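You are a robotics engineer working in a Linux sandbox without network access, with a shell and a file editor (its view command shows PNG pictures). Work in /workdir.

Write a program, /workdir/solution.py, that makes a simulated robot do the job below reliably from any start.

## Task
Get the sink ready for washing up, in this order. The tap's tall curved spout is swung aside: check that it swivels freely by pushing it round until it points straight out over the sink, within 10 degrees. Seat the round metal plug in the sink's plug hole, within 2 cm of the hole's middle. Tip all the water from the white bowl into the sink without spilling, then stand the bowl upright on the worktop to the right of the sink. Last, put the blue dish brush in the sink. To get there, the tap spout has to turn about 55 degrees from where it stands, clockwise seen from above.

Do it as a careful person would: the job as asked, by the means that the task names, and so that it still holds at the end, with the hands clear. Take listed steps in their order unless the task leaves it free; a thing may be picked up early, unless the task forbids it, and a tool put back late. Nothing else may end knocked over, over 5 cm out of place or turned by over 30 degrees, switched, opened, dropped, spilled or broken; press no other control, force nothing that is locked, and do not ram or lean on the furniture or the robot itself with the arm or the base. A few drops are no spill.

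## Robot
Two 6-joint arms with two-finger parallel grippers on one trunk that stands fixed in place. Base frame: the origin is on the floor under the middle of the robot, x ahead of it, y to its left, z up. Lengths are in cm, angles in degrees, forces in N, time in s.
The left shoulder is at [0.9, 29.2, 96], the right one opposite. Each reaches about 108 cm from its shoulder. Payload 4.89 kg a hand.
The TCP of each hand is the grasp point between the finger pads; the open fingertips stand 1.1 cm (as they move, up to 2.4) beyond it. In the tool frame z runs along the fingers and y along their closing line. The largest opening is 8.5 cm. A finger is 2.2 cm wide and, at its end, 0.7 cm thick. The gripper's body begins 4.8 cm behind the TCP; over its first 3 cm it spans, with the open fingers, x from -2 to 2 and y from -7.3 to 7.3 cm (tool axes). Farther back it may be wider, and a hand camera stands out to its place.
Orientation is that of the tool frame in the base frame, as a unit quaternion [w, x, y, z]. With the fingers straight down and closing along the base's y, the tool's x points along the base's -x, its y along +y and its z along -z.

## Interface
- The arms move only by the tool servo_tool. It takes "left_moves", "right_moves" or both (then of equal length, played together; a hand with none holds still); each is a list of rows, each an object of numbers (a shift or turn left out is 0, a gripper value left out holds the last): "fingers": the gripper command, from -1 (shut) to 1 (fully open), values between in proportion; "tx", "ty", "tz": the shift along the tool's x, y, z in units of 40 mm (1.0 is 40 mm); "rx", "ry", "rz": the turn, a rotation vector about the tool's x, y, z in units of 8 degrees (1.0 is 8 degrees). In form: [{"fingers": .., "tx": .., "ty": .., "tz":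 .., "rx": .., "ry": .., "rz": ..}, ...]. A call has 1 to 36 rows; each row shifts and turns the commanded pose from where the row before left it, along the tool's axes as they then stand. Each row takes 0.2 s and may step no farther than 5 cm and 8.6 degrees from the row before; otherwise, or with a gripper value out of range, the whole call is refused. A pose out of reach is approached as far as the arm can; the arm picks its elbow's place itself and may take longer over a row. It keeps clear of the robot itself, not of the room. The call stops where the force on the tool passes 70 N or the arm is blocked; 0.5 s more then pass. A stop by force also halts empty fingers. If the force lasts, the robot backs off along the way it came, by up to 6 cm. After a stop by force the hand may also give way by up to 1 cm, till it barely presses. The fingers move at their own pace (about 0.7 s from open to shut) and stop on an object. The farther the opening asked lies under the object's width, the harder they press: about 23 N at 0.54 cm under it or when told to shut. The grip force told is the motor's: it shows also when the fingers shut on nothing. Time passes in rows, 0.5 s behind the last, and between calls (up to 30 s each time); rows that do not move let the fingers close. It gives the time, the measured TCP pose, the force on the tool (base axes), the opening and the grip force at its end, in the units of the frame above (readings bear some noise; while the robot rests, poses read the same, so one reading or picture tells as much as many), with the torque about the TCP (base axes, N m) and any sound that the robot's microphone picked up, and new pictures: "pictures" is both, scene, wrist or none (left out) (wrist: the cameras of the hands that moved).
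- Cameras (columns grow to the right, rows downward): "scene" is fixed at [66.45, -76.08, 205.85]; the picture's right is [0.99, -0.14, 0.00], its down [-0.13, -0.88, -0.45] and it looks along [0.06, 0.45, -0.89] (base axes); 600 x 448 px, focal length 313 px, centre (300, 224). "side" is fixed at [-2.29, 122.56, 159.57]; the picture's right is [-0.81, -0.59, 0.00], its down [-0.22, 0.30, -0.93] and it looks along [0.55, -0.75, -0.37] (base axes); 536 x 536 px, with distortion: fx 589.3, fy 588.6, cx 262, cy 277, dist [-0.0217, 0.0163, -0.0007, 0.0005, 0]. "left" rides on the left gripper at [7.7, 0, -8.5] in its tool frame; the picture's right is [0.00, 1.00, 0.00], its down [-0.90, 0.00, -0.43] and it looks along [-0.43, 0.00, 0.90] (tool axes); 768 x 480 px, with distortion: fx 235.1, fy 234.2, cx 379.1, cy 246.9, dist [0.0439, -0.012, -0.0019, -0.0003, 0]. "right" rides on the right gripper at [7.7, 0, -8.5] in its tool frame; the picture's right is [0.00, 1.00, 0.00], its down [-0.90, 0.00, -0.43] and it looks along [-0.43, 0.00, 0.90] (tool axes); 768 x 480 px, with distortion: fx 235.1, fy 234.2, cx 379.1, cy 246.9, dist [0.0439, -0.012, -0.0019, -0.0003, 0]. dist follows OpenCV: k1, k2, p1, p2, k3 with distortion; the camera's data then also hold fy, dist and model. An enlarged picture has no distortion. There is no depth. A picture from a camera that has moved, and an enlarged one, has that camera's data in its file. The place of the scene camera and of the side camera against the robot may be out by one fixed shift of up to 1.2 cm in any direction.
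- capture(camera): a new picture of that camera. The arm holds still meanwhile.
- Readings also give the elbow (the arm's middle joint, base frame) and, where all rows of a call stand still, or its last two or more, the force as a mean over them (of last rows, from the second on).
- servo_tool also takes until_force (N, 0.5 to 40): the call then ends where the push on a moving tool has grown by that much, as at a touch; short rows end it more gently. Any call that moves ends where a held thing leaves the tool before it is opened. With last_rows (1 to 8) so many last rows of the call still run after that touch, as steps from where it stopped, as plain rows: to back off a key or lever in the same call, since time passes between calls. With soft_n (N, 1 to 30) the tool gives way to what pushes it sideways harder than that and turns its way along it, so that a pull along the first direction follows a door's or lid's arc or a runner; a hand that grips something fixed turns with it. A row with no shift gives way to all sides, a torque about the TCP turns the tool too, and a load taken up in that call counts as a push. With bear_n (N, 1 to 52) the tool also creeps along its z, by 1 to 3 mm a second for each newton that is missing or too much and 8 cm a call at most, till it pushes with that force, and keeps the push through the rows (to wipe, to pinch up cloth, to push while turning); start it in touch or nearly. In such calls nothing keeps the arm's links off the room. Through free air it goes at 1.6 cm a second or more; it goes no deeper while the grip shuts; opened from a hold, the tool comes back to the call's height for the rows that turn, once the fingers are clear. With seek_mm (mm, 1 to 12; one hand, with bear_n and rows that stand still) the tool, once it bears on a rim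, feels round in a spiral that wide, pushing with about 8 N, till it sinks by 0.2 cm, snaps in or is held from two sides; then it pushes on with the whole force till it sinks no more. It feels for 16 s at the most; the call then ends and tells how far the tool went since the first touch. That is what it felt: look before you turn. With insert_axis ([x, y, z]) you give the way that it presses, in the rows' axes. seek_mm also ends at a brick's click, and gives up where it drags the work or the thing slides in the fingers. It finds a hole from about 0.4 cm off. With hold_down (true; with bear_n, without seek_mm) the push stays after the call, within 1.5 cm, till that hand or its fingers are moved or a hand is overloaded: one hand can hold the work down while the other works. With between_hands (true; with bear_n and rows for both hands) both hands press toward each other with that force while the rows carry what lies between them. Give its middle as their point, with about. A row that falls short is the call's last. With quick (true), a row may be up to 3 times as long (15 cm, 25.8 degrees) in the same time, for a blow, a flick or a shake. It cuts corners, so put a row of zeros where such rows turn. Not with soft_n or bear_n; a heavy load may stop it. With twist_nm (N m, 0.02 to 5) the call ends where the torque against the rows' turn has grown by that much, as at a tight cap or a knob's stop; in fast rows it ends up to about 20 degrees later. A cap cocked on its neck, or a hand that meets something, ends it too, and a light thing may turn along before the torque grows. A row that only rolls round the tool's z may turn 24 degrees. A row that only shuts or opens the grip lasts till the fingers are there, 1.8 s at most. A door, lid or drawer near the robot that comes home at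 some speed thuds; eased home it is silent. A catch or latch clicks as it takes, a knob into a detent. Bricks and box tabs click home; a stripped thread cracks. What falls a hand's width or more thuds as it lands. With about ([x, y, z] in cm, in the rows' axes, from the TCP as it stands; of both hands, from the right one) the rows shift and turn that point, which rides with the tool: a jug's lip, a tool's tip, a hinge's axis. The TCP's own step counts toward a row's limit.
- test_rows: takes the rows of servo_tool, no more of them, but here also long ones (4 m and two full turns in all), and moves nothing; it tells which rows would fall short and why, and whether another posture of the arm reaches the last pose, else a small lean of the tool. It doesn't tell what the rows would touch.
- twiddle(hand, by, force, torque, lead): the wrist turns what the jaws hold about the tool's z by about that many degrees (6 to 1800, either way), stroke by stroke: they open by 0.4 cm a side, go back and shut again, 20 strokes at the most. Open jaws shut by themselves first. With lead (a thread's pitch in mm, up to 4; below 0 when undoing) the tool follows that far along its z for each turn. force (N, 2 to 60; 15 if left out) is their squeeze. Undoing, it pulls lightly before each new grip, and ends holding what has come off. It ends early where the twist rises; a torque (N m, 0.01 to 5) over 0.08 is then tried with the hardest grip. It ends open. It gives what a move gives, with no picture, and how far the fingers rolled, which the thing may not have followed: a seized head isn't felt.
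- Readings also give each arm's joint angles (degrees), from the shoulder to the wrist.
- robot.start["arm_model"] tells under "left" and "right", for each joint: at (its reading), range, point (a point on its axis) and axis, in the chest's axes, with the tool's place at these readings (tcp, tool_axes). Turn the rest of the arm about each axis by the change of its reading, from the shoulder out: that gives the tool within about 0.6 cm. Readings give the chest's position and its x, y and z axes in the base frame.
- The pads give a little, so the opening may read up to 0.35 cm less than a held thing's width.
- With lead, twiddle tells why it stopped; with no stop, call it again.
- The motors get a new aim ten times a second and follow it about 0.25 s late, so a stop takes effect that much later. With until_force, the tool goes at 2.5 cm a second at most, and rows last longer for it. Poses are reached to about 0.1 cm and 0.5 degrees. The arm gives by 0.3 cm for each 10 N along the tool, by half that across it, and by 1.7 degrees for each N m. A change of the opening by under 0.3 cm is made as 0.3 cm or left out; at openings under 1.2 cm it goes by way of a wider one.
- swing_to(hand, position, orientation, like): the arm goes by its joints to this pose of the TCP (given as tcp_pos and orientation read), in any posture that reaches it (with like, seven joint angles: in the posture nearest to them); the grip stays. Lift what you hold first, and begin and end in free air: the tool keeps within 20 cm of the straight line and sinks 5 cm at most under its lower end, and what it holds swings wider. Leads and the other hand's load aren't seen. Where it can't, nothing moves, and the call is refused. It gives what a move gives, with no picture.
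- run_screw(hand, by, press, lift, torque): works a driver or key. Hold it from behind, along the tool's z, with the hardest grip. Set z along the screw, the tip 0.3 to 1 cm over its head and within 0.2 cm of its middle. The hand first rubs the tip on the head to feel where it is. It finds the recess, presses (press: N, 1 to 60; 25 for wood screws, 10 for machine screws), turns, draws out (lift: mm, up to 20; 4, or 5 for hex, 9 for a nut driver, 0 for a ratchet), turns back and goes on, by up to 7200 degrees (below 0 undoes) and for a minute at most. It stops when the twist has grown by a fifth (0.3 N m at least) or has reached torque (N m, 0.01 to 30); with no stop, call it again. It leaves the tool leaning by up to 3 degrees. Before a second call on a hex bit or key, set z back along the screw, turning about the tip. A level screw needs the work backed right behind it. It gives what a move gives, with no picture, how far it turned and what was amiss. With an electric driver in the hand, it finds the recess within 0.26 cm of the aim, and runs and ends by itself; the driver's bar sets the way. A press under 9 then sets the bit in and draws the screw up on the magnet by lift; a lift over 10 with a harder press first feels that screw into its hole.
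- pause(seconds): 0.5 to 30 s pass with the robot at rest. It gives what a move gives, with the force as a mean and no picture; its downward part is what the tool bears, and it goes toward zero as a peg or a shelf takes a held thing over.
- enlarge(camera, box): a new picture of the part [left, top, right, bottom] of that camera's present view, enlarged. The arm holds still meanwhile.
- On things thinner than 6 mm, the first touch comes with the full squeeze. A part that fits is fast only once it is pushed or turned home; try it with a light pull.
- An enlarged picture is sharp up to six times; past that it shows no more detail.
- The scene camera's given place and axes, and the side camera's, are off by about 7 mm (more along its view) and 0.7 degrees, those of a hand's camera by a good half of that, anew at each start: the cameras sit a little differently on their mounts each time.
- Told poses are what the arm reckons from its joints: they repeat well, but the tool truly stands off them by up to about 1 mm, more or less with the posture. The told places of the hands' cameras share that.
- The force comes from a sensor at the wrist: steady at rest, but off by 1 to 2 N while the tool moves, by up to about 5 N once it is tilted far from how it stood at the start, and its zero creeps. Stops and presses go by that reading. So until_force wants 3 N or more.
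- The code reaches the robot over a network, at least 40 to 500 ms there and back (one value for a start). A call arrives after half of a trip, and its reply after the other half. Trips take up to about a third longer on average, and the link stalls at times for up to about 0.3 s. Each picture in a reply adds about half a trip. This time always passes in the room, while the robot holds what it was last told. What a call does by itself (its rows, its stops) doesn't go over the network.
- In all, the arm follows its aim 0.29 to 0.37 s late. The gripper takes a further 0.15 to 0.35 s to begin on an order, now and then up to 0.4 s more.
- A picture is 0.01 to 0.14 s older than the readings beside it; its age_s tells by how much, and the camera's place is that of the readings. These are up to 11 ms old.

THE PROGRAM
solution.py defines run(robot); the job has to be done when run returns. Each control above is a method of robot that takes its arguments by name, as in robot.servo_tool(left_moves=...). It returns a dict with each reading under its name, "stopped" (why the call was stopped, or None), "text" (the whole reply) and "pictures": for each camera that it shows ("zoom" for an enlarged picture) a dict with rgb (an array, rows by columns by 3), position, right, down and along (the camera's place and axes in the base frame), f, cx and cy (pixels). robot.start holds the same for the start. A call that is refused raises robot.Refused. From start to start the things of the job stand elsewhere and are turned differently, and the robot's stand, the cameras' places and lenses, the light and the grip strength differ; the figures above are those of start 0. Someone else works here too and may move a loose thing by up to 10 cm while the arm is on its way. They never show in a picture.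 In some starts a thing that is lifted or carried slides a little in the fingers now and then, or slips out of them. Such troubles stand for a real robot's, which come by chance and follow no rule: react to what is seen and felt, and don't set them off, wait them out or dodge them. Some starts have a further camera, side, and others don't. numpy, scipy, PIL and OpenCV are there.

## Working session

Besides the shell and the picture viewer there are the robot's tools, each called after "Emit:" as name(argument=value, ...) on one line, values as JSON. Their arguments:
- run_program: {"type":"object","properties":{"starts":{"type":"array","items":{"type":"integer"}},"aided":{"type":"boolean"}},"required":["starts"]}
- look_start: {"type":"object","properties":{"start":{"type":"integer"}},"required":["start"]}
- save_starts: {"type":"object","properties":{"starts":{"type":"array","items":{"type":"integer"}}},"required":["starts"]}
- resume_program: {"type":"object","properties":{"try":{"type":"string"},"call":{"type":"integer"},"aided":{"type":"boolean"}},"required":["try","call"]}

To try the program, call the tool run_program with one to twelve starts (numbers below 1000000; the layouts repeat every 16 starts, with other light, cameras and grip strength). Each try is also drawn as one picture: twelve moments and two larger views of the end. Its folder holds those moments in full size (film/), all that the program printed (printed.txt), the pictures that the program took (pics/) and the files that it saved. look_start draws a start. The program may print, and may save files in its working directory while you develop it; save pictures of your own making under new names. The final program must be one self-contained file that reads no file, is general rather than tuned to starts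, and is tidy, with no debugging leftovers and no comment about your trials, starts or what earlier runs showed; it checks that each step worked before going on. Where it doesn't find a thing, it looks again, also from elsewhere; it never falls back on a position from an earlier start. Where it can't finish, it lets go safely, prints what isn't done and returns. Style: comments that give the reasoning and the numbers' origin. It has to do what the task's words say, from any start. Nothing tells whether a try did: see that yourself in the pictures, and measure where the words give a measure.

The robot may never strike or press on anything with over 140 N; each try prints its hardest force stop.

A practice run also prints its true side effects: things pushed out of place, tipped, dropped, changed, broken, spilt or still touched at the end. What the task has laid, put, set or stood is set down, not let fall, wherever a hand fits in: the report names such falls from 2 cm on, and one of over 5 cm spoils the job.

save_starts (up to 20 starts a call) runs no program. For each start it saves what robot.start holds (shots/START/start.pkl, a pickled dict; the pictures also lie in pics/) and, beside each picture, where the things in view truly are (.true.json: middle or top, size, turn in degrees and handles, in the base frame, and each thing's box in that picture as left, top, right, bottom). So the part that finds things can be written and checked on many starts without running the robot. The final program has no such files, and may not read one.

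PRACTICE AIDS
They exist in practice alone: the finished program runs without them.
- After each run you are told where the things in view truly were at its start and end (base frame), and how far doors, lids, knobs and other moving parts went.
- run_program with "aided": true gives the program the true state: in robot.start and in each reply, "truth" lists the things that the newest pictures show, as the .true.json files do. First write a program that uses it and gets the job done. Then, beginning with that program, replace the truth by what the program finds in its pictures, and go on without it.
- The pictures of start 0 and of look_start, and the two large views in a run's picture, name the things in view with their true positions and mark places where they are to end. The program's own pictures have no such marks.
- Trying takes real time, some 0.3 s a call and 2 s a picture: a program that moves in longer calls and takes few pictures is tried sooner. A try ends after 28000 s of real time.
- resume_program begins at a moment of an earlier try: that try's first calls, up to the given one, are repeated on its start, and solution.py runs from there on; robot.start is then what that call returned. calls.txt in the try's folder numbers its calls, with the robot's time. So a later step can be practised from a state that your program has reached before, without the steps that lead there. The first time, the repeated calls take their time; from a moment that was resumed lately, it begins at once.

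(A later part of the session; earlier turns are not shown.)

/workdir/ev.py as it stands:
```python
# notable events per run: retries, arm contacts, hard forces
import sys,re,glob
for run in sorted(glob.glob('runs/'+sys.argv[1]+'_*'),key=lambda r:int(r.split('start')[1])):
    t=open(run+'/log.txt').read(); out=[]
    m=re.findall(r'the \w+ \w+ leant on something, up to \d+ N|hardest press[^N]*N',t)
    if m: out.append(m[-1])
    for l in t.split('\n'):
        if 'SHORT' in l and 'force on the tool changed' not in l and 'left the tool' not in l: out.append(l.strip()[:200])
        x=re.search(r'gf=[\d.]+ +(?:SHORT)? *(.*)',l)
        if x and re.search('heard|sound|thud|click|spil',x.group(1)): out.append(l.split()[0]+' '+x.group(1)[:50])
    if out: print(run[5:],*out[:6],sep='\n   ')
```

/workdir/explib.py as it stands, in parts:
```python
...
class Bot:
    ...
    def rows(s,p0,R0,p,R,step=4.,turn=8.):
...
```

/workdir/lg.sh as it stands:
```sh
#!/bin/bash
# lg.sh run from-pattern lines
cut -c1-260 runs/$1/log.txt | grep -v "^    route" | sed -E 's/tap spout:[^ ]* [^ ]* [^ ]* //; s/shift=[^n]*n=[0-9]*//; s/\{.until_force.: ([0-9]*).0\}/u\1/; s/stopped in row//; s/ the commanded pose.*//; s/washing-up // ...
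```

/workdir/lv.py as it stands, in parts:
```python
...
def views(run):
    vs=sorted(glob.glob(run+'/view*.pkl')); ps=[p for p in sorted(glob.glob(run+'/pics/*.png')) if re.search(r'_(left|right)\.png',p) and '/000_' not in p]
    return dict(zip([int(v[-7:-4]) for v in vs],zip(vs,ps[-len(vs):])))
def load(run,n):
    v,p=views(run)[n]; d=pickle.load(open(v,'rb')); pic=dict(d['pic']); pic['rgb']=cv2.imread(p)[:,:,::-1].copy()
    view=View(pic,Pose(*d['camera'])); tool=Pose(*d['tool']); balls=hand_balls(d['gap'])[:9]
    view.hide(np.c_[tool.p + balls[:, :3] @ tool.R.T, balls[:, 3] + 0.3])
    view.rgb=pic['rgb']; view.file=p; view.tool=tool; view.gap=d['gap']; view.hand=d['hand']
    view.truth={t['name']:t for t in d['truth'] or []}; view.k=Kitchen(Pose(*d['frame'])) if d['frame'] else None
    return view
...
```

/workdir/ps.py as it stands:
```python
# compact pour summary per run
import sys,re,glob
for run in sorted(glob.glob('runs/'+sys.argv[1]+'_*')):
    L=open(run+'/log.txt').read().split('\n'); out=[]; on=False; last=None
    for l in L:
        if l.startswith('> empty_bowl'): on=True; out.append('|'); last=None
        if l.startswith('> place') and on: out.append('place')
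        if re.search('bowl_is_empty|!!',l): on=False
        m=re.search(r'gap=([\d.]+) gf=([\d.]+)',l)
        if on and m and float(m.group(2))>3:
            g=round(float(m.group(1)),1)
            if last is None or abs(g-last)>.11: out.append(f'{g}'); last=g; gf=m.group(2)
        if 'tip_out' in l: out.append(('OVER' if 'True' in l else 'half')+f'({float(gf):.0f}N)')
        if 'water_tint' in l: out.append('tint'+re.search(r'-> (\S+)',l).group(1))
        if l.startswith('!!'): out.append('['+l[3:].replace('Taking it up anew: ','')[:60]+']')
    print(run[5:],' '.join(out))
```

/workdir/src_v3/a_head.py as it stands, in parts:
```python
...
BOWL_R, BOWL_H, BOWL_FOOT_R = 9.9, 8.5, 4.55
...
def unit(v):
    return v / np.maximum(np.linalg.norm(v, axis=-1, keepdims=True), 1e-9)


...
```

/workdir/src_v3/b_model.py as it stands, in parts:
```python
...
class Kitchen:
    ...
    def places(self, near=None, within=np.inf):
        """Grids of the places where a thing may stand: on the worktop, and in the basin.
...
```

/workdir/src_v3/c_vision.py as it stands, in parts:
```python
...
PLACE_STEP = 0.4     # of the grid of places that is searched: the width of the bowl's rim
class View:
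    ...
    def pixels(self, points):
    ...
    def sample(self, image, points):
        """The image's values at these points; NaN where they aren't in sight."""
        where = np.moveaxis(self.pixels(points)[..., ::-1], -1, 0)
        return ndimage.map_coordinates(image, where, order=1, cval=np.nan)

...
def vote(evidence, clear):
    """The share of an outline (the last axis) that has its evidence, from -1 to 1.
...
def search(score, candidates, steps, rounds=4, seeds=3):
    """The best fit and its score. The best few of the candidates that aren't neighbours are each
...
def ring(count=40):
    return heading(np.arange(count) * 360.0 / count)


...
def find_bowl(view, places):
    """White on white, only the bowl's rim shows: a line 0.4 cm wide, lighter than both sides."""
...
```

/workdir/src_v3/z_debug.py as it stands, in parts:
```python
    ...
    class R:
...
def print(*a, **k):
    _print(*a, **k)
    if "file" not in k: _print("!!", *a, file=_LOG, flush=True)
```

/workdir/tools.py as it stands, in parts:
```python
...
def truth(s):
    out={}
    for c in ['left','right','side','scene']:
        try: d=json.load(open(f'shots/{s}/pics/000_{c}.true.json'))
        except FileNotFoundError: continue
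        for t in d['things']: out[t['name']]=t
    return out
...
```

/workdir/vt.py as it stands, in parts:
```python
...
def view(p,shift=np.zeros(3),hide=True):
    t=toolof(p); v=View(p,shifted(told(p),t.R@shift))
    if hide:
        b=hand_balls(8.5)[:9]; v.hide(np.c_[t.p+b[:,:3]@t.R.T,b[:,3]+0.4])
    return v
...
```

Emit:
run_program(starts=[2,33,34,35,36,37,38,39,40,41,42,43], aided=true)

```text
start 2: the program ran to its end; ended at 630 s after 182 calls; force stops 0; side effects: none; picture: runs/027_start2/film.png
truly, at the start (base frame, cm): tap spout middle [103.3, 8.6, 118.2], turned to 55.0 degrees (shut 0.0, open 60.0); plug middle [83.7, -23.2, 92.3], turned -25.0 degrees; kitchen sink plug hole top [87.3, 15.0, 74.0], turned -90.0 degrees; washing-up bowl middle [92.3, 56.9, 95.2], turned 124.0 degrees; sink bowl middle [84.5, 15.0, 75.2], turned -90.0 degrees; right worktop top [83.8, -52.3, 91.0], turned -90.0 degrees; dish brush middle [57.8, -19.4, 93.0], turned -91.0 degrees; sink bowl inside top [84.3, 15.0, 74.0], turned -90.0 degrees
truly, at the end (base frame, cm): tap spout middle [100.0, 15.0, 118.2], turned to 0.1 degrees (shut 0.0, open 60.0); plug middle [87.2, 14.8, 75.3], turned -60.0 degrees; kitchen sink plug hole top [87.3, 15.0, 74.0], turned -90.0 degrees; washing-up bowl middle [74.4, -27.5, 95.2], turned 80.0 degrees; sink bowl middle [84.5, 15.0, 75.2], turned -90.0 degrees; right worktop top [83.8, -52.3, 91.0], turned -90.0 degrees; dish brush middle [77.6, 15.2, 76.0], turned 90.0 degrees; sink bowl inside top [84.3, 15.0, 74.0], turned -90.0 degrees
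truly, parts that move: tap spout turns from 0 (shut) to 60 (open) degrees: 55 at the start, 0.1 to 55 on the way, 0.1 at the end; tap lever turns from 0 (shut) to 40 (open) degrees: -0 at the start, -0 to -0 on the way, -0 at the end; top drawer slides from 0 (shut) to 475 (open) mm: 0 at the start, 0 to 0 on the way, 0 at the end; right sink cupboard door turns from 0 (shut) to 94 (open) degrees: 0 at the start, 0 to 0 on the way, 0 at the end
Taking it up anew: the left hand was stopped: stopped in row 8 (left hand): the held thing left the tool; the commanded pose is now the measured one
Taking it up anew: the left hand was stopped: stopped in row 18 (left hand): the held thing left the tool; the commanded pose is now the measured one
Taking it up anew: the left hand was stopped: stopped in row 10 (left hand): the held thing left the tool; the commanded pose is now the measured one

start 33: the program ran to its end; ended at 496 s after 146 calls; force stops 0; side effects: none; picture: runs/027_start33/film.png
truly, at the start (base frame, cm): tap spout middle [103.3, 13.6, 118.2], turned to 55.0 degrees (shut 0.0, open 60.0); plug middle [73.9, -17.5, 92.3], turned -50.0 degrees; kitchen sink plug hole top [87.3, 20.0, 74.0], turned -90.0 degrees; washing-up bowl middle [89.4, 63.9, 95.2], turned 111.0 degrees; sink bowl middle [84.5, 20.0, 75.2], turned -90.0 degrees; right worktop top [83.8, -47.3, 91.0], turned -90.0 degrees; dish brush middle [69.5, -30.2, 93.0], turned -4.0 degrees; sink bowl inside top [84.3, 20.0, 74.0], turned -90.0 degrees
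truly, at the end (base frame, cm): tap spout middle [100.0, 20.0, 118.2], turned to -0.5 degrees (shut 0.0, open 60.0); plug middle [87.3, 20.2, 75.3], turned 25.0 degrees; kitchen sink plug hole top [87.3, 20.0, 74.0], turned -90.0 degrees; washing-up bowl middle [68.9, -22.6, 95.2], turned 47.0 degrees; sink bowl middle [84.5, 20.0, 75.2], turned -90.0 degrees; right worktop top [83.8, -47.3, 91.0], turned -90.0 degrees; dish brush middle [77.4, 20.3, 76.0], turned 89.0 degrees; sink bowl inside top [84.3, 20.0, 74.0], turned -90.0 degrees
truly, parts that move: tap spout turns from 0 (shut) to 60 (open) degrees: 55 at the start, -0.5 to 55 on the way, -0.5 at the end; tap lever turns from 0 (shut) to 40 (open) degrees: -0 at the start, -0 to -0 on the way, -0 at the end; top drawer slides from 0 (shut) to 475 (open) mm: 0 at the start, 0 to 0 on the way, 0 at the end; right sink cupboard door turns from 0 (shut) to 94 (open) degrees: 0 at the start, 0 to 0 on the way, 0 at the end

start 34: the program ran to its end; ended at 523 s after 145 calls; force stops 0; side effects: none; picture: runs/027_start34/film.png
truly, at the start (base frame, cm): tap spout middle [103.3, 8.6, 118.2], turned to 55.0 degrees (shut 0.0, open 60.0); plug middle [83.7, -23.2, 92.3], turned -25.0 degrees; kitchen sink plug hole top [87.3, 15.0, 74.0], turned -90.0 degrees; washing-up bowl middle [92.3, 56.9, 95.2], turned 124.0 degrees; sink bowl middle [84.5, 15.0, 75.2], turned -90.0 degrees; right worktop top [83.8, -52.3, 91.0], turned -90.0 degrees; dish brush middle [57.8, -19.4, 93.0], turned -91.0 degrees; sink bowl inside top [84.3, 15.0, 74.0], turned -90.0 degrees
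truly, at the end (base frame, cm): tap spout middle [100.0, 15.0, 118.2], turned to 0.0 degrees (shut 0.0, open 60.0); plug middle [87.2, 14.7, 75.3], turned -56.0 degrees; kitchen sink plug hole top [87.3, 15.0, 74.0], turned -90.0 degrees; washing-up bowl middle [74.3, -27.2, 95.2], turned 20.0 degrees; sink bowl middle [84.5, 15.0, 75.2], turned -90.0 degrees; right worktop top [83.8, -52.3, 91.0], turned -90.0 degrees; dish brush middle [77.5, 15.3, 76.0], turned 91.0 degrees; sink bowl inside top [84.3, 15.0, 74.0], turned -90.0 degrees
truly, parts that move: tap spout turns from 0 (shut) to 60 (open) degrees: 55 at the start, 0 to 55 on the way, 0 at the end; tap lever turns from 0 (shut) to 40 (open) degrees: -0 at the start, -0 to -0 on the way, -0 at the end; top drawer slides from 0 (shut) to 475 (open) mm: 0 at the start, 0 to 0 on the way, 0 at the end; right sink cupboard door turns from 0 (shut) to 94 (open) degrees: 0 at the start, 0 to 0 on the way, 0 at the end

start 35: the program ran to its end; ended at 601 s after 172 calls; force stops 0; side effects: none; picture: runs/027_start35/film.png
truly, at the start (base frame, cm): tap spout middle [103.3, 18.6, 118.2], turned to 55.0 degrees (shut 0.0, open 60.0); plug middle [84.7, -8.1, 92.3], turned 121.0 degrees; kitchen sink plug hole top [87.3, 25.0, 74.0], turned -90.0 degrees; washing-up bowl middle [86.4, 62.4, 95.2], turned 61.0 degrees; sink bowl middle [84.5, 25.0, 75.2], turned -90.0 degrees; right worktop top [83.8, -42.3, 91.0], turned -90.0 degrees; dish brush middle [65.8, -22.9, 93.0], turned 177.0 degrees; sink bowl inside top [84.3, 25.0, 74.0], turned -90.0 degrees
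truly, at the end (base frame, cm): tap spout middle [100.0, 24.9, 118.2], turned to 0.9 degrees (shut 0.0, open 60.0); plug middle [87.3, 25.0, 75.3], turned 105.0 degrees; kitchen sink plug hole top [87.3, 25.0, 74.0], turned -90.0 degrees; washing-up bowl middle [69.3, -17.7, 95.2], turned 2.0 degrees; sink bowl middle [84.5, 25.0, 75.2], turned -90.0 degrees; right worktop top [83.8, -42.3, 91.0], turned -90.0 degrees; dish brush middle [77.7, 25.2, 76.0], turned 91.0 degrees; sink bowl inside top [84.3, 25.0, 74.0], turned -90.0 degrees
truly, parts that move: tap spout turns from 0 (shut) to 60 (open) degrees: 55 at the start, 0.9 to 55 on the way, 0.9 at the end; tap lever turns from 0 (shut) to 40 (open) degrees: -0 at the start, -0 to -0 on the way, -0 at the end; top drawer slides from 0 (shut) to 475 (open) mm: 0 at the start, 0 to 0 on the way, 0 at the end; second drawer slides from 0 (shut) to 475 (open) mm: 0 at the start, 0 to 0 on the way, 0 at the end; right sink cupboard door turns from 0 (shut) to 94 (open) degrees: 0 at the start, 0 to 0 on the way, 0 at the end
Taking it up anew: the bowl has been moved
Taking it up anew: the bowl has been moved

start 36: the program ran to its end; ended at 450 s after 122 calls; force stops 0; side effects: none; picture: runs/027_start36/film.png
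truly, at the start (base frame, cm): tap spout middle [103.3, 13.6, 118.2], turned to 55.0 degrees (shut 0.0, open 60.0); plug middle [94.1, -29.2, 92.3], turned -55.0 degrees; kitchen sink plug hole top [87.3, 20.0, 74.0], turned -90.0 degrees; washing-up bowl middle [69.3, 69.0, 95.2], turned 157.0 degrees; sink bowl middle [84.5, 20.0, 75.2], turned -90.0 degrees; right worktop top [83.8, -47.3, 91.0], turned -90.0 degrees; dish brush middle [64.1, -11.2, 93.0], turned 11.0 degrees; sink bowl inside top [84.3, 20.0, 74.0], turned -90.0 degrees
truly, at the end (base frame, cm): tap spout middle [100.0, 20.2, 118.2], turned to -1.5 degrees (shut 0.0, open 60.0); plug middle [87.4, 20.1, 75.3], turned 6.0 degrees; kitchen sink plug hole top [87.3, 20.0, 74.0], turned -90.0 degrees; washing-up bowl middle [68.2, -27.6, 95.2], turned 85.0 degrees; sink bowl middle [84.5, 20.0, 75.2], turned -90.0 degrees; right worktop top [83.8, -47.3, 91.0], turned -90.0 degrees; dish brush middle [77.6, 24.3, 76.0], turned 89.0 degrees; sink bowl inside top [84.3, 20.0, 74.0], turned -90.0 degrees
truly, parts that move: tap spout turns from 0 (shut) to 60 (open) degrees: 55 at the start, -1.5 to 55 on the way, -1.5 at the end; tap lever turns from 0 (shut) to 40 (open) degrees: -0 at the start, -0 to -0 on the way, -0 at the end; top drawer slides from 0 (shut) to 475 (open) mm: 0 at the start, 0 to 0 on the way, 0 at the end; second drawer slides from 0 (shut) to 475 (open) mm: 0 at the start, 0 to 0 on the way, 0 at the end; right sink cupboard door turns from 0 (shut) to 94 (open) degrees: 0 at the start, 0 to 0 on the way, 0 at the end; left sink cupboard door turns from 0 (shut) to 94 (open) degrees: 0 at the start, 0 to 0 on the way, 0 at the end

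start 37: the program ran to its end; ended at 511 s after 145 calls; force stops 0; side effects: none; picture: runs/027_start37/film.png
truly, at the start (base frame, cm): tap spout middle [103.3, 13.6, 118.2], turned to 55.0 degrees (shut 0.0, open 60.0); plug middle [83.8, -15.1, 92.3], turned 140.0 degrees; kitchen sink plug hole top [87.3, 20.0, 74.0], turned -90.0 degrees; washing-up bowl middle [64.0, 54.7, 95.2], turned 87.0 degrees; sink bowl middle [84.5, 20.0, 75.2], turned -90.0 degrees; right worktop top [83.8, -47.3, 91.0], turned -90.0 degrees; dish brush middle [70.3, -31.9, 93.0], turned -155.0 degrees; sink bowl inside top [84.3, 20.0, 74.0], turned -90.0 degrees
truly, at the end (base frame, cm): tap spout middle [100.0, 19.7, 118.2], turned to 2.0 degrees (shut 0.0, open 60.0); plug middle [87.0, 19.3, 75.3], turned -115.0 degrees; kitchen sink plug hole top [87.3, 20.0, 74.0], turned -90.0 degrees; washing-up bowl middle [67.6, -22.0, 95.2], turned 20.0 degrees; sink bowl middle [84.5, 20.0, 75.2], turned -90.0 degrees; right worktop top [83.8, -47.3, 91.0], turned -90.0 degrees; dish brush middle [77.5, 20.3, 76.0], turned 90.0 degrees; sink bowl inside top [84.3, 20.0, 74.0], turned -90.0 degrees
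truly, parts that move: tap spout turns from 0 (shut) to 60 (open) degrees: 55 at the start, 2 to 55 on the way, 2 at the end; tap lever turns from 0 (shut) to 40 (open) degrees: -0 at the start, -0 to -0 on the way, -0 at the end; top drawer slides from 0 (shut) to 475 (open) mm: 0 at the start, 0 to 0 on the way, 0 at the end; right sink cupboard door turns from 0 (shut) to 94 (open) degrees: 0 at the start, 0 to 0 on the way, 0 at the end

start 38: the program ran to its end; ended at 462 s after 138 calls; force stops 0; side effects: none; picture: runs/027_start38/film.png
truly, at the start (base frame, cm): tap spout middle [108.3, 13.6, 118.2], turned to 55.0 degrees (shut 0.0, open 60.0); plug middle [83.9, -24.5, 92.3], turned 97.0 degrees; kitchen sink plug hole top [92.3, 20.0, 74.0], turned -90.0 degrees; washing-up bowl middle [75.4, 69.8, 95.2], turned 9.0 degrees; sink bowl middle [89.5, 20.0, 75.2], turned -90.0 degrees; right worktop top [88.8, -47.3, 91.0], turned -90.0 degrees; dish brush middle [73.6, -39.7, 93.0], turned 13.0 degrees; sink bowl inside top [89.3, 20.0, 74.0], turned -90.0 degrees
truly, at the end (base frame, cm): tap spout middle [105.0, 20.1, 118.2], turned to -0.8 degrees (shut 0.0, open 60.0); plug middle [92.5, 20.1, 75.3], turned -172.0 degrees; kitchen sink plug hole top [92.3, 20.0, 74.0], turned -90.0 degrees; washing-up bowl middle [73.3, -22.0, 95.2], turned -54.0 degrees; sink bowl middle [89.5, 20.0, 75.2], turned -90.0 degrees; right worktop top [88.8, -47.3, 91.0], turned -90.0 degrees; dish brush middle [82.8, 20.0, 76.0], turned 91.0 degrees; sink bowl inside top [89.3, 20.0, 74.0], turned -90.0 degrees
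truly, parts that move: tap spout turns from 0 (shut) to 60 (open) degrees: 55 at the start, -0.8 to 55 on the way, -0.8 at the end; tap lever turns from 0 (shut) to 40 (open) degrees: -0 at the start, -0 to -0 on the way, -0 at the end; top drawer slides from 0 (shut) to 475 (open) mm: 0 at the start, 0 to 0 on the way, 0 at the end; second drawer slides from 0 (shut) to 475 (open) mm: 0 at the start, 0 to 0 on the way, 0 at the end; right sink cupboard door turns from 0 (shut) to 94 (open) degrees: 0 at the start, 0 to 0 on the way, 0 at the end

start 39: the program ran to its end; ended at 433 s after 127 calls; force stops 0; side effects: none; picture: runs/027_start39/film.png
truly, at the start (base frame, cm): tap spout middle [103.3, 13.6, 118.2], turned to 55.0 degrees (shut 0.0, open 60.0); plug middle [82.1, -30.1, 92.3], turned 73.0 degrees; kitchen sink plug hole top [87.3, 20.0, 74.0], turned -90.0 degrees; washing-up bowl middle [67.5, 61.9, 95.2], turned -166.0 degrees; sink bowl middle [84.5, 20.0, 75.2], turned -90.0 degrees; right worktop top [83.8, -47.3, 91.0], turned -90.0 degrees; dish brush middle [58.4, -24.7, 93.0], turned 106.0 degrees; sink bowl inside top [84.3, 20.0, 74.0], turned -90.0 degrees
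truly, at the end (base frame, cm): tap spout middle [100.0, 19.9, 118.2], turned to 0.6 degrees (shut 0.0, open 60.0); plug middle [87.3, 20.1, 75.3], turned 163.0 degrees; kitchen sink plug hole top [87.3, 20.0, 74.0], turned -90.0 degrees; washing-up bowl middle [76.7, -34.0, 95.2], turned 145.0 degrees; sink bowl middle [84.5, 20.0, 75.2], turned -90.0 degrees; right worktop top [83.8, -47.3, 91.0], turned -90.0 degrees; dish brush middle [77.6, 20.0, 76.0], turned 89.0 degrees; sink bowl inside top [84.3, 20.0, 74.0], turned -90.0 degrees
truly, parts that move: tap spout turns from 0 (shut) to 60 (open) degrees: 55 at the start, 0.6 to 55 on the way, 0.6 at the end; tap lever turns from 0 (shut) to 40 (open) degrees: -0 at the start, -0 to -0 on the way, -0 at the end; top drawer slides from 0 (shut) to 475 (open) mm: 0 at the start, 0 to 0 on the way, 0 at the end; second drawer slides from 0 (shut) to 475 (open) mm: 0 at the start, 0 to 0 on the way, 0 at the end; right sink cupboard door turns from 0 (shut) to 94 (open) degrees: 0 at the start, 0 to 0 on the way, 0 at the end

start 40: the program ran to its end; ended at 436 s after 123 calls; force stops 0; side effects: none; picture: runs/027_start40/film.png
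truly, at the start (base frame, cm): tap spout middle [103.3, 8.6, 118.2], turned to 55.0 degrees (shut 0.0, open 60.0); plug middle [97.2, -21.1, 92.3], turned 4.0 degrees; kitchen sink plug hole top [87.3, 15.0, 74.0], turned -90.0 degrees; washing-up bowl middle [78.4, 55.7, 95.2], turned -118.0 degrees; sink bowl middle [84.5, 15.0, 75.2], turned -90.0 degrees; right worktop top [83.8, -52.3, 91.0], turned -90.0 degrees; dish brush middle [75.1, -20.5, 93.0], turned -25.0 degrees; sink bowl inside top [84.3, 15.0, 74.0], turned -90.0 degrees
truly, at the end (base frame, cm): tap spout middle [100.0, 15.2, 118.2], turned to -1.4 degrees (shut 0.0, open 60.0); plug middle [87.3, 15.3, 75.3], turned 63.0 degrees; kitchen sink plug hole top [87.3, 15.0, 74.0], turned -90.0 degrees; washing-up bowl middle [71.2, -35.8, 95.2], turned -176.0 degrees; sink bowl middle [84.5, 15.0, 75.2], turned -90.0 degrees; right worktop top [83.8, -52.3, 91.0], turned -90.0 degrees; dish brush middle [77.5, 19.8, 76.0], turned 90.0 degrees; sink bowl inside top [84.3, 15.0, 74.0], turned -90.0 degrees
truly, parts that move: tap spout turns from 0 (shut) to 60 (open) degrees: 55 at the start, -1.4 to 55 on the way, -1.4 at the end; tap lever turns from 0 (shut) to 40 (open) degrees: -0 at the start, -0 to -0 on the way, -0 at the end; top drawer slides from 0 (shut) to 475 (open) mm: 0 at the start, 0 to 0 on the way, 0 at the end; right sink cupboard door turns from 0 (shut) to 94 (open) degrees: 0 at the start, 0 to 0 on the way, 0 at the end; left sink cupboard door turns from 0 (shut) to 94 (open) degrees: 0 at the start, 0 to 0 on the way, 0 at the end

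start 41: the program ran to its end; ended at 641 s after 186 calls; force stops 0; side effects: none; picture: runs/027_start41/film.png
truly, at the start (base frame, cm): tap spout middle [108.3, 13.6, 118.2], turned to 55.0 degrees (shut 0.0, open 60.0); plug middle [82.2, -23.8, 92.3], turned -4.0 degrees; kitchen sink plug hole top [92.3, 20.0, 74.0], turned -90.0 degrees; washing-up bowl middle [69.7, 74.5, 95.2], turned 31.0 degrees; sink bowl middle [89.5, 20.0, 75.2], turned -90.0 degrees; right worktop top [88.8, -47.3, 91.0], turned -90.0 degrees; dish brush middle [66.6, -30.6, 93.0], turned 67.0 degrees; sink bowl inside top [89.3, 20.0, 74.0], turned -90.0 degrees
truly, at the end (base frame, cm): tap spout middle [105.0, 20.3, 118.2], turned to -2.4 degrees (shut 0.0, open 60.0); plug middle [92.4, 20.3, 75.3], turned 9.0 degrees; kitchen sink plug hole top [92.3, 20.0, 74.0], turned -90.0 degrees; washing-up bowl middle [74.1, -22.5, 95.2], turned -44.0 degrees; sink bowl middle [89.5, 20.0, 75.2], turned -90.0 degrees; right worktop top [88.8, -47.3, 91.0], turned -90.0 degrees; dish brush middle [82.5, 20.4, 76.0], turned 90.0 degrees; sink bowl inside top [89.3, 20.0, 74.0], turned -90.0 degrees
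truly, parts that move: tap spout turns from 0 (shut) to 60 (open) degrees: 55 at the start, -2.4 to 55 on the way, -2.4 at the end; tap lever turns from 0 (shut) to 40 (open) degrees: -0 at the start, -0 to -0 on the way, -0 at the end; top drawer slides from 0 (shut) to 475 (open) mm: 0 at the start, 0 to 0 on the way, 0 at the end
Taking it up anew: the right hand was stopped: stopped in row 14 (right hand): the held thing left the tool; the commanded pose is now the measured one
Taking it up anew: the left hand was stopped: stopped in row 11 (left hand): the held thing left the tool; the commanded pose is now the measured one

start 42: the program ran to its end; ended at 500 s after 146 calls; force stops 0; side effects: none; picture: runs/027_start42/film.png
truly, at the start (base frame, cm): tap spout middle [103.3, 8.6, 118.2], turned to 55.0 degrees (shut 0.0, open 60.0); plug middle [72.7, -35.2, 92.3], turned -12.0 degrees; kitchen sink plug hole top [87.3, 15.0, 74.0], turned -90.0 degrees; washing-up bowl middle [85.0, 54.1, 95.2], turned 166.0 degrees; sink bowl middle [84.5, 15.0, 75.2], turned -90.0 degrees; right worktop top [83.8, -52.3, 91.0], turned -90.0 degrees; dish brush middle [72.2, -22.8, 93.0], turned -16.0 degrees; sink bowl inside top [84.3, 15.0, 74.0], turned -90.0 degrees
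truly, at the end (base frame, cm): tap spout middle [100.0, 15.1, 118.2], turned to -1.1 degrees (shut 0.0, open 60.0); plug middle [87.6, 15.1, 75.3], turned 81.0 degrees; kitchen sink plug hole top [87.3, 15.0, 74.0], turned -90.0 degrees; washing-up bowl middle [71.3, -38.6, 95.2], turned 105.0 degrees; sink bowl middle [84.5, 15.0, 75.2], turned -90.0 degrees; right worktop top [83.8, -52.3, 91.0], turned -90.0 degrees; dish brush middle [77.7, 19.5, 76.0], turned 89.0 degrees; sink bowl inside top [84.3, 15.0, 74.0], turned -90.0 degrees
truly, parts that move: tap spout turns from 0 (shut) to 60 (open) degrees: 55 at the start, -1.1 to 55 on the way, -1.1 at the end; tap lever turns from 0 (shut) to 40 (open) degrees: -0 at the start, -0 to -0 on the way, -0 at the end; top drawer slides from 0 (shut) to 475 (open) mm: 0 at the start, 0 to 0 on the way, 0 at the end; second drawer slides from 0 (shut) to 475 (open) mm: 0 at the start, 0 to 0 on the way, 0 at the end; right sink cupboard door turns from 0 (shut) to 94 (open) degrees: 0 at the start, 0 to 0 on the way, 0 at the end; left sink cupboard door turns from 0 (shut) to 94 (open) degrees: 0 at the start, 0 to 0 on the way, 0 at the end

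start 43: the program ran to its end; ended at 587 s after 163 calls; force stops 0; side effects: none; picture: runs/027_start43/film.png
truly, at the start (base frame, cm): tap spout middle [103.3, 13.6, 118.2], turned to 55.0 degrees (shut 0.0, open 60.0); plug middle [91.8, -22.7, 92.3], turned 72.0 degrees; kitchen sink plug hole top [87.3, 20.0, 74.0], turned -90.0 degrees; washing-up bowl middle [87.2, 63.9, 95.2], turned 118.0 degrees; sink bowl middle [84.5, 20.0, 75.2], turned -90.0 degrees; right worktop top [83.8, -47.3, 91.0], turned -90.0 degrees; dish brush middle [73.8, -15.3, 93.0], turned -142.0 degrees; sink bowl inside top [84.3, 20.0, 74.0], turned -90.0 degrees
truly, at the end (base frame, cm): tap spout middle [100.0, 20.0, 118.2], turned to -0.2 degrees (shut 0.0, open 60.0); plug middle [87.3, 19.9, 75.3], turned 43.0 degrees; kitchen sink plug hole top [87.3, 20.0, 74.0], turned -90.0 degrees; washing-up bowl middle [68.7, -22.4, 95.2], turned 62.0 degrees; sink bowl middle [84.5, 20.0, 75.2], turned -90.0 degrees; right worktop top [83.8, -47.3, 91.0], turned -90.0 degrees; dish brush middle [77.5, 20.2, 76.0], turned 90.0 degrees; sink bowl inside top [84.3, 20.0, 74.0], turned -90.0 degrees
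truly, parts that move: tap spout turns from 0 (shut) to 60 (open) degrees: 55 at the start, -0.2 to 55 on the way, -0.2 at the end; tap lever turns from 0 (shut) to 40 (open) degrees: -0 at the start, -0 to -0 on the way, -0 at the end; top drawer slides from 0 (shut) to 475 (open) mm: 0 at the start, 0 to 0 on the way, 0 at the end; right sink cupboard door turns from 0 (shut) to 94 (open) degrees: 0 at the start, 0 to 0 on the way, 0 at the end
```

```bash
cd /workdir && python3 ps.py 027 | cut -c1-170; python3 ev.py 027; for s in 2 41; do grep -B3 -A5 "SHORT.*left the tool" runs/027_start$s/log.txt | grep -E "SHORT|look|spot" | sed -E 's/tap spout:[^ ]* [^ ]* [^ ]* //; s/shift=[^n]*n=[0-9]*//; s/ +/ /g; s/washing-up //; s/dish //; s/stopped in.*//' | cut -c1-150; done; ./lg.sh 027_start35 "> empty_bowl" 80 | grep -E "look|spot|!!|pick" | sed -E 's/plug:[^ ]* [^ ]* [^ ]* //; s/brush:.*//' | head -24
```

```text
027_start2 [the left hand was stopped: stopped in row 8 (left hand): the] [the left hand was stopped: stopped in row 18 (left hand): th] [the left hand was stopped: stopp
027_start33 | 4.2 3.8 half(16N) place | 1.2 OVER(31N) place tint0.01
027_start34 | 4.0 3.8 1.8 half(33N) place | 1.1 1.3 1.1 OVER(39N) place tint0.01
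027_start35 | [the bowl has been moved] | [the bowl has been moved] | 4.1 3.8 half(27N) place | 1.1 OVER(40N) place tint0.01
027_start36 | 3.9 1.8 1.1 OVER(43N) place tint0.01
027_start37 | 4.1 4.3 4.0 3.8 half(22N) place | 1.1 1.8 1.1 OVER(35N) place tint0.01
027_start38 | 4.2 3.1 2.0 1.3 OVER(28N) place tint0.01
027_start39 | 4.0 4.2 3.8 2.5 1.8 1.1 OVER(37N) place tint0.01
027_start40 | 4.1 2.0 1.8 1.1 OVER(26N) place tint0.00
027_start41 [the right hand was stopped: stopped in row 14 (right hand): ] [the left hand was stopped: stopped in row 11 (left hand): th] | 4.2 4.4 3.7 half(20N) place | 
027_start42 | 4.2 4.4 4.0 half(17N) place | 1.1 1.5 1.8 1.1 OVER(27N) place tint0.01
027_start43 | 4.1 3.8 half(29N) place 3.6 1.8 | 1.1 OVER(44N) place tint0.01
027_start2
   #64 heard: thud stopped in row 18 (left hand): the hel
   #76 heard: thud stopped in row 10 (left hand): the hel
 #52 t=178 l rows=33 at=[ 66.8 -20.6 105.8] e=23.42/15.2 F=[1.1, 0.1, 0.5] gap=0.0 gf=18.1 SHORT 
 #54 look left plug:[67.4, -21.0, 92.3]/-28.0/0 bowl:[92.3, 56.9, 95.2]/124.0/0 brush:[57.8, -19.4, 93.0]/-91.0/0
 spot plug view54 -> <[ 67.18 -20.94 91.25] 0> q=[0.78] 1.1s
 #64 t=213 l rows=33 at=[ 68.6 -16.3 111.2] e=18.10/12.5 F=[0.9, -0.3, 0.6] gap=0.0 gf=20.1 SHORT heard: thud 
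 #66 look left plug:[68.2, -19.1, 92.3]/-32.0/0 bowl:[92.3, 56.9, 95.2]/124.0/0 brush:[57.8, -19.4, 93.0]/-91.0/0
 spot plug view66 -> <[ 68.18 -19.04 91.25] 0> q=[0.72] 1.1s
 #76 t=247 l rows=32 at=[ 67.5 -18.6 109.7] e=21.82/15.5 F=[1.3, -0.2, 0.7] gap=0.0 gf=19.9 SHORT heard: thud 
 #78 look left plug:[68.3, -19.1, 92.3]/-30.0/0 bowl:[92.3, 56.9, 95.2]/124.0/0 brush:[57.8, -19.4, 93.0]/-91.0/0
 spot plug view78 -> <[ 68.08 -19.04 91.25] 0> q=[0.77] 1.2s
 #37 t=127 r rows=29 at=[ 75.8 -19.6 103. ] e=12.35/27.5 F=[0.0, -0.4, 0.2] gap=0.0 gf=25.2 SHORT 
 #39 look right plug:[78.5, -21.5, 92.3]/-11.0/0 bowl:[69.7, 74.5, 95.2]/31.0/0 brush:[66.6, -30.6, 93.0]/67.0/0
 spot plug view39 -> <[ 78.36 -21.34 91.12] 0> q=[0.71] 1.3s
 #68 t=234 l rows=36 at=[68.4 -9.2 99. ] e=31.60/65.4 F=[-2.4, 0.7, 0.6] gap=0.0 gf=24.9 SHORT 
 #70 look left plug:[67.8, -11.2, 92.3]/-59.0/0 bowl:[69.7, 74.5, 95.2]/31.0/0 brush:[66.6, -30.6, 93.0]/67.0/0
 spot plug view70 -> <[ 67.48 -11.08 91.12] 0> q=[0.66] 1.3s
> pick Way(bowl left lean=64 start=<[86.1 62.52 90.35] 75> goal=<[86.1 62.52 90.35] 75> room=1.6)
 #73 look left bowl:[86.4, 62.4, 95.2]/61.0/0 
 spot bowl view73 [86.1 62.52 90.35] -> <[86.44 62.58 91.35] 0> q=[0.62] 0.2s
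 #77 look left bowl:[86.4, 62.4, 95.2]/61.0/0 
 spot bowl view77 [86.44 62.58 91.35] -> <[87.13 64.39 90.8 ] 0> q=[0.66] 0.2s
!! Taking it up anew: the bowl has been moved
 #83 look left bowl:[86.4, 62.4, 95.2]/61.0/0 
 spot bowl view83 -> <[86.24 62.43 90.5 ] 0> q=[0.78] 1.5s
> pick Way(bowl left lean=64 start=<[86.24 62.43 90.5 ] 75> goal=<[86.24 62.43 90.5 ] 75> room=1.8)
 #86 look left bowl:[86.4, 62.4, 95.2]/61.0/0 
 spot bowl view86 [86.24 62.43 90.5 ] -> <[86.44 62.58 91.35] 0> q=[0.6] 0.2s
 #90 look left bowl:[86.4, 62.4, 95.2]/61.0/0 
 spot bowl view90 [86.44 62.58 91.35] -> <[87.13 64.34 90.8 ] 0> q=[0.67] 0.1s
!! Taking it up anew: the bowl has been moved
 #96 look left bowl:[86.4, 62.4, 95.2]/61.0/0 
 spot bowl view96 -> <[86.24 62.48 90.5 ] 0> q=[0.74] 1.5s
> pick Way(bowl left lean=64 start=<[86.24 62.48 90.5 ] 75> goal=<[86.24 62.48 90.5 ] 75> room=1.8)
 #99 look left bowl:[86.4, 62.4, 95.2]/61.0/0 
 spot bowl view99 [86.24 62.48 90.5 ] -> <[86.39 62.58 91.35] 0> q=[0.57] 0.1s
 #103 look left bowl:[86.4, 62.4, 95.2]/61.0/0 
 spot bowl view103 [86.39 62.58 91.35] -> <[86.84 63.44 91. ] 0> q=[0.65] 0.1s
```

```bash
cd /workdir && cat > v10.py <<'EOF'
from lv import *
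import sys
ims=[]
for a in sys.argv[1:]:
    run,n=a.split(':'); v=load('runs/'+run,int(n)); im=np.clip(255*(v.rgb[:,:,::-1]/255.)**.8,0,255).astype(np.uint8); im[np.isnan(v.light)]//=2
    t=np.r_[v.truth['washing-up bowl']['centre'][:2],91]; f=find_bowl(v,v.k.places(t,14)[0])
    for p,c in ((t,(0,255,0)),(f.p,(0,0,255))):
        for q in v.pixels(p+(BOWL_R-.15)*ring(48)+BOWL_H*Z): cv2.circle(im,tuple(int(round(x)) for x in q),1,c,-1)
    print(a,(f.p-t).round(2)); ims.append(im)
cv2.imwrite('my/b.png',np.hstack(ims))
EOF
python3 v10.py 027_start35:73 027_start35:77
```

```text
027_start35:73 [0.04 0.18 0.35]
027_start35:77 [ 0.73  1.99 -0.2 ]
```

View /workdir/my/b.png

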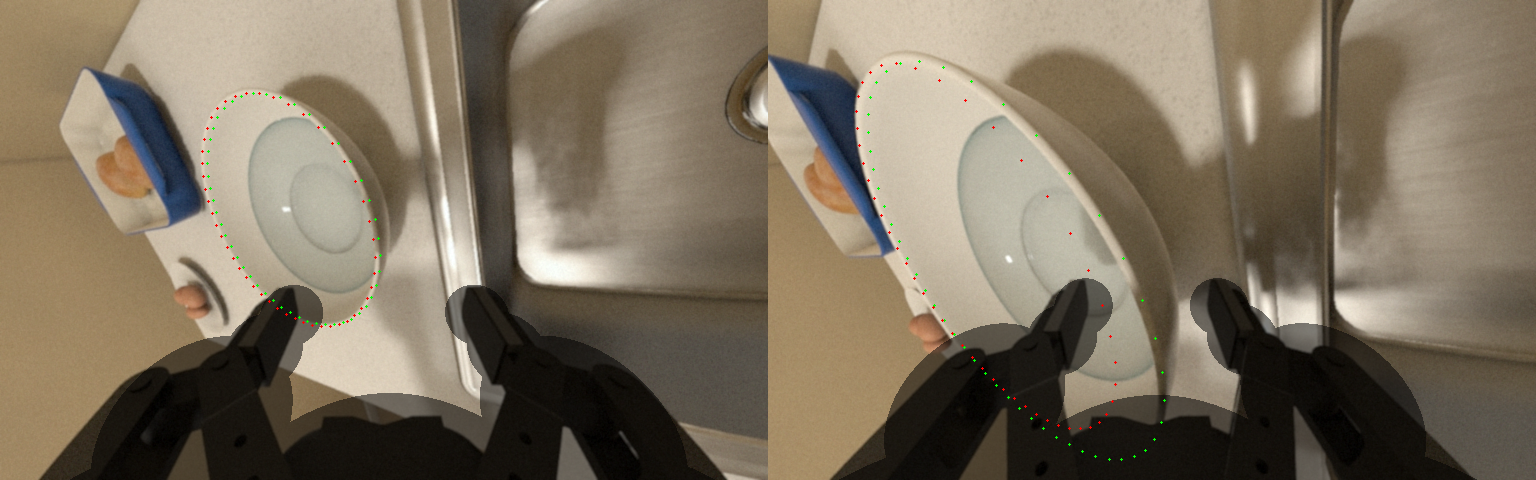

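```bash
cd /workdir && cat > v11.py <<'EOF'
# caches bowl views (hover and close) with truth
from lv import *
out=[]
for run in sorted(glob.glob('runs/02[237]_*')):
    for l in open(run+'/log.txt'):
        m=re.match(r'\s+spot bowl view(\d+) (\[)?',l)
        if not m: continue
        v=load(run,int(m.group(1)))
        if 'washing-up bowl' not in v.truth: continue
        if v.k is None: v.k=load(run,sorted(views(run))[1]).k
        t=np.r_[v.truth['washing-up bowl']['centre'][:2],91]
        d=np.linalg.norm(v.camera.p-t); kind='close' if v.gap<8 else 'far' if d>45 else 'near'
        out.append((run[5:],int(m.group(1)),kind,t,bool(m.group(2))))
pickle.dump(out,open('my/bowlviews.pkl','wb'))
import collections; print(collections.Counter(o[2] for o in out))
EOF
python3 v11.py; cat > v12.py <<'EOF'
from lv import *
import sys, multiprocessing as mp
L=pickle.load(open('my/bowlviews.pkl','rb'))
exec(open(sys.argv[1]).read())
def one(o):
    run,n,kind,t,near=o; v=load('runs/'+run,n)
    if v.k is None: v.k=load('runs/'+run,sorted(views('runs/'+run))[1]).k
    P=v.k.places(t,14)[0] if near else v.k.places(t,40)[0]
    sc=make(v); f=lambda rows,fine: sc(rows[:,None],fine)
    best,q=search(f,P,[PLACE_STEP]*3,3,SEEDS)
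    far=P[np.linalg.norm((P-t)[:,:2],axis=1)>4]; b2,q2=search(f,far,[PLACE_STEP]*3,3,SEEDS)
    return np.r_[best-t,q,q2]
with mp.Pool(2) as p: R=np.array(p.map(one,L))
for kind in ('far','near','close'):
    i=np.array([o[2]==kind for o in L]); r=R[i]; e=np.hypot(r[:,0],r[:,1])
    print(kind,len(r),'err med/90/max',np.percentile(e,[50,90,100]).round(2),'z',np.percentile(r[:,2],[0,50,100]).round(2),'q min/10/med',np.percentile(r[:,3],[0,10,50]).round(2),'false med/90/max',np.percentile(r[:,4],[50,90,100]).round(2))
    print('   worst',[(L[j][0][4:],L[j][1],round(float(np.hypot(*R[j,:2])),2)) for j in np.flatnonzero(i)[np.argsort(-e)[:4]]])
EOF
cat > my/s0.py <<'EOF'
SEEDS=3
def make(view):
    rays=ring(48)
    def score(middles, fine):
        rim = middles + (BOWL_R - 0.15) * rays + BOWL_H * Z
        across = unit(np.cross(np.cross(Z, rays), rim - view.camera.p))
        light = [view.sample(view.light, rim + off * across)
                 for off in (-0.4 - 0.3 * fine, -0.25 * fine, 0.0, 0.25 * fine, 0.4 + 0.3 * fine)]
        line = np.max(light[1:4], 0)
        return vote(line - np.maximum(light[0], light[4]) + 0.01, 0.05)
    return score
EOF
time python3 v12.py my/s0.py
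```

```text
Counter({'near': 119, 'far': 31, 'close': 30})
far 31 err med/90/max [0.25 0.48 0.64] z [-0.65 -0.05  0.47] q min/10/med [0.57 0.73 0.86] false med/90/max [0.2  0.24 0.27]
   worst [('start8', 5, 0.64), ('start41', 5, 0.61), ('start14', 5, 0.5), ('start42', 5, 0.48)]
near 119 err med/90/max [0.23 0.39 0.55] z [-0.22  0.2   0.48] q min/10/med [0.47 0.59 0.68] false med/90/max [0.22 0.27 0.3 ]
   worst [('start10', 112, 0.55), ('start43', 114, 0.53), ('start4', 115, 0.51), ('start2', 127, 0.49)]
close 30 err med/90/max [0.25 0.69 2.12] z [-0.33  0.04  0.25] q min/10/med [0.65 0.7  0.81] false med/90/max [0.25 0.43 0.49]
   worst [('start35', 77, 2.12), ('start35', 90, 2.07), ('start35', 103, 1.12), ('start33', 75, 0.64)]
real	0m50.170s
user	1m34.816s
sys	0m2.190s
```

```bash
cd /workdir && sed 's/SEEDS=3/SEEDS=8/' my/s0.py > my/s1.py; sed 's/return vote(line - np.maximum(light\[0\], light\[4\]) + 0.01, 0.05)/return (vote(line - np.maximum(light[0], light[4]) + 0.01, 0.05)*2+vote(line - np.minimum(light[0], light[4])-0.02, 0.1))\/3/' my/s0.py > my/s2.py; sed 's/+ 0.01, 0.05)/+ 0.0, 0.05)/' my/s0.py > my/s3.py; for i in 1 2 3; do echo V$i; python3 v12.py my/s$i.py; done
```

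```text
V1
far 31 err med/90/max [0.22 0.48 0.64] z [-0.65 -0.05  0.47] q min/10/med [0.57 0.73 0.86] false med/90/max [0.21 0.27 0.27]
   worst [('start8', 5, 0.64), ('start41', 5, 0.61), ('start14', 5, 0.5), ('start42', 5, 0.48)]
near 119 err med/90/max [0.23 0.39 0.55] z [-0.22  0.2   0.48] q min/10/med [0.47 0.59 0.68] false med/90/max [0.23 0.27 0.3 ]
   worst [('start10', 112, 0.55), ('start43', 114, 0.53), ('start4', 115, 0.51), ('start2', 127, 0.49)]
close 30 err med/90/max [0.25 0.69 2.12] z [-0.33  0.04  0.25] q min/10/med [0.65 0.7  0.81] false med/90/max [0.27 0.45 0.49]
   worst [('start35', 77, 2.12), ('start35', 90, 2.07), ('start35', 103, 1.12), ('start33', 75, 0.64)]
V2
far 31 err med/90/max [0.26 0.47 0.64] z [-0.65 -0.05  0.47] q min/10/med [0.66 0.71 0.85] false med/90/max [0.2  0.25 0.26]
   worst [('start8', 5, 0.64), ('start42', 5, 0.48), ('start37', 5, 0.48), ('start14', 5, 0.47)]
near 119 err med/90/max [0.23 0.4  0.53] z [-0.12  0.17  0.48] q min/10/med [0.59 0.67 0.75] false med/90/max [0.22 0.27 0.32]
   worst [('start43', 114, 0.53), ('start10', 112, 0.51), ('start4', 115, 0.48), ('start2', 153, 0.45)]
close 30 err med/90/max [0.31 0.62 0.88] z [-0.42  0.05  0.25] q min/10/med [0.66 0.73 0.84] false med/90/max [0.26 0.48 0.51]
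   worst [('start35', 103, 0.88), ('start35', 77, 0.68), ('start35', 90, 0.67), ('start33', 75, 0.61)]
V3
far 31 err med/90/max [0.24 0.43 0.64] z [-0.75 -0.05  0.58] q min/10/med [0.45 0.63 0.8 ] false med/90/max [0.05 0.1  0.14]
   worst [('start8', 5, 0.64), ('start14', 5, 0.5), ('start42', 5, 0.48), ('start37', 5, 0.43)]
near 119 err med/90/max [0.22 0.37 0.49] z [-0.22  0.17  0.48] q min/10/med [0.4  0.49 0.61] false med/90/max [0.06 0.11 0.16]
   worst [('start2', 127, 0.49), ('start2', 153, 0.45), ('start3', 116, 0.45), ('start3', 93, 0.44)]
close 30 err med/90/max [0.25 0.69 2.15] z [-0.25  0.04  0.25] q min/10/med [0.59 0.65 0.8 ] false med/90/max [0.15 0.34 0.45]
   worst [('start35', 77, 2.15), ('start35', 90, 1.96), ('start35', 103, 1.12), ('start33', 75, 0.64)]
```

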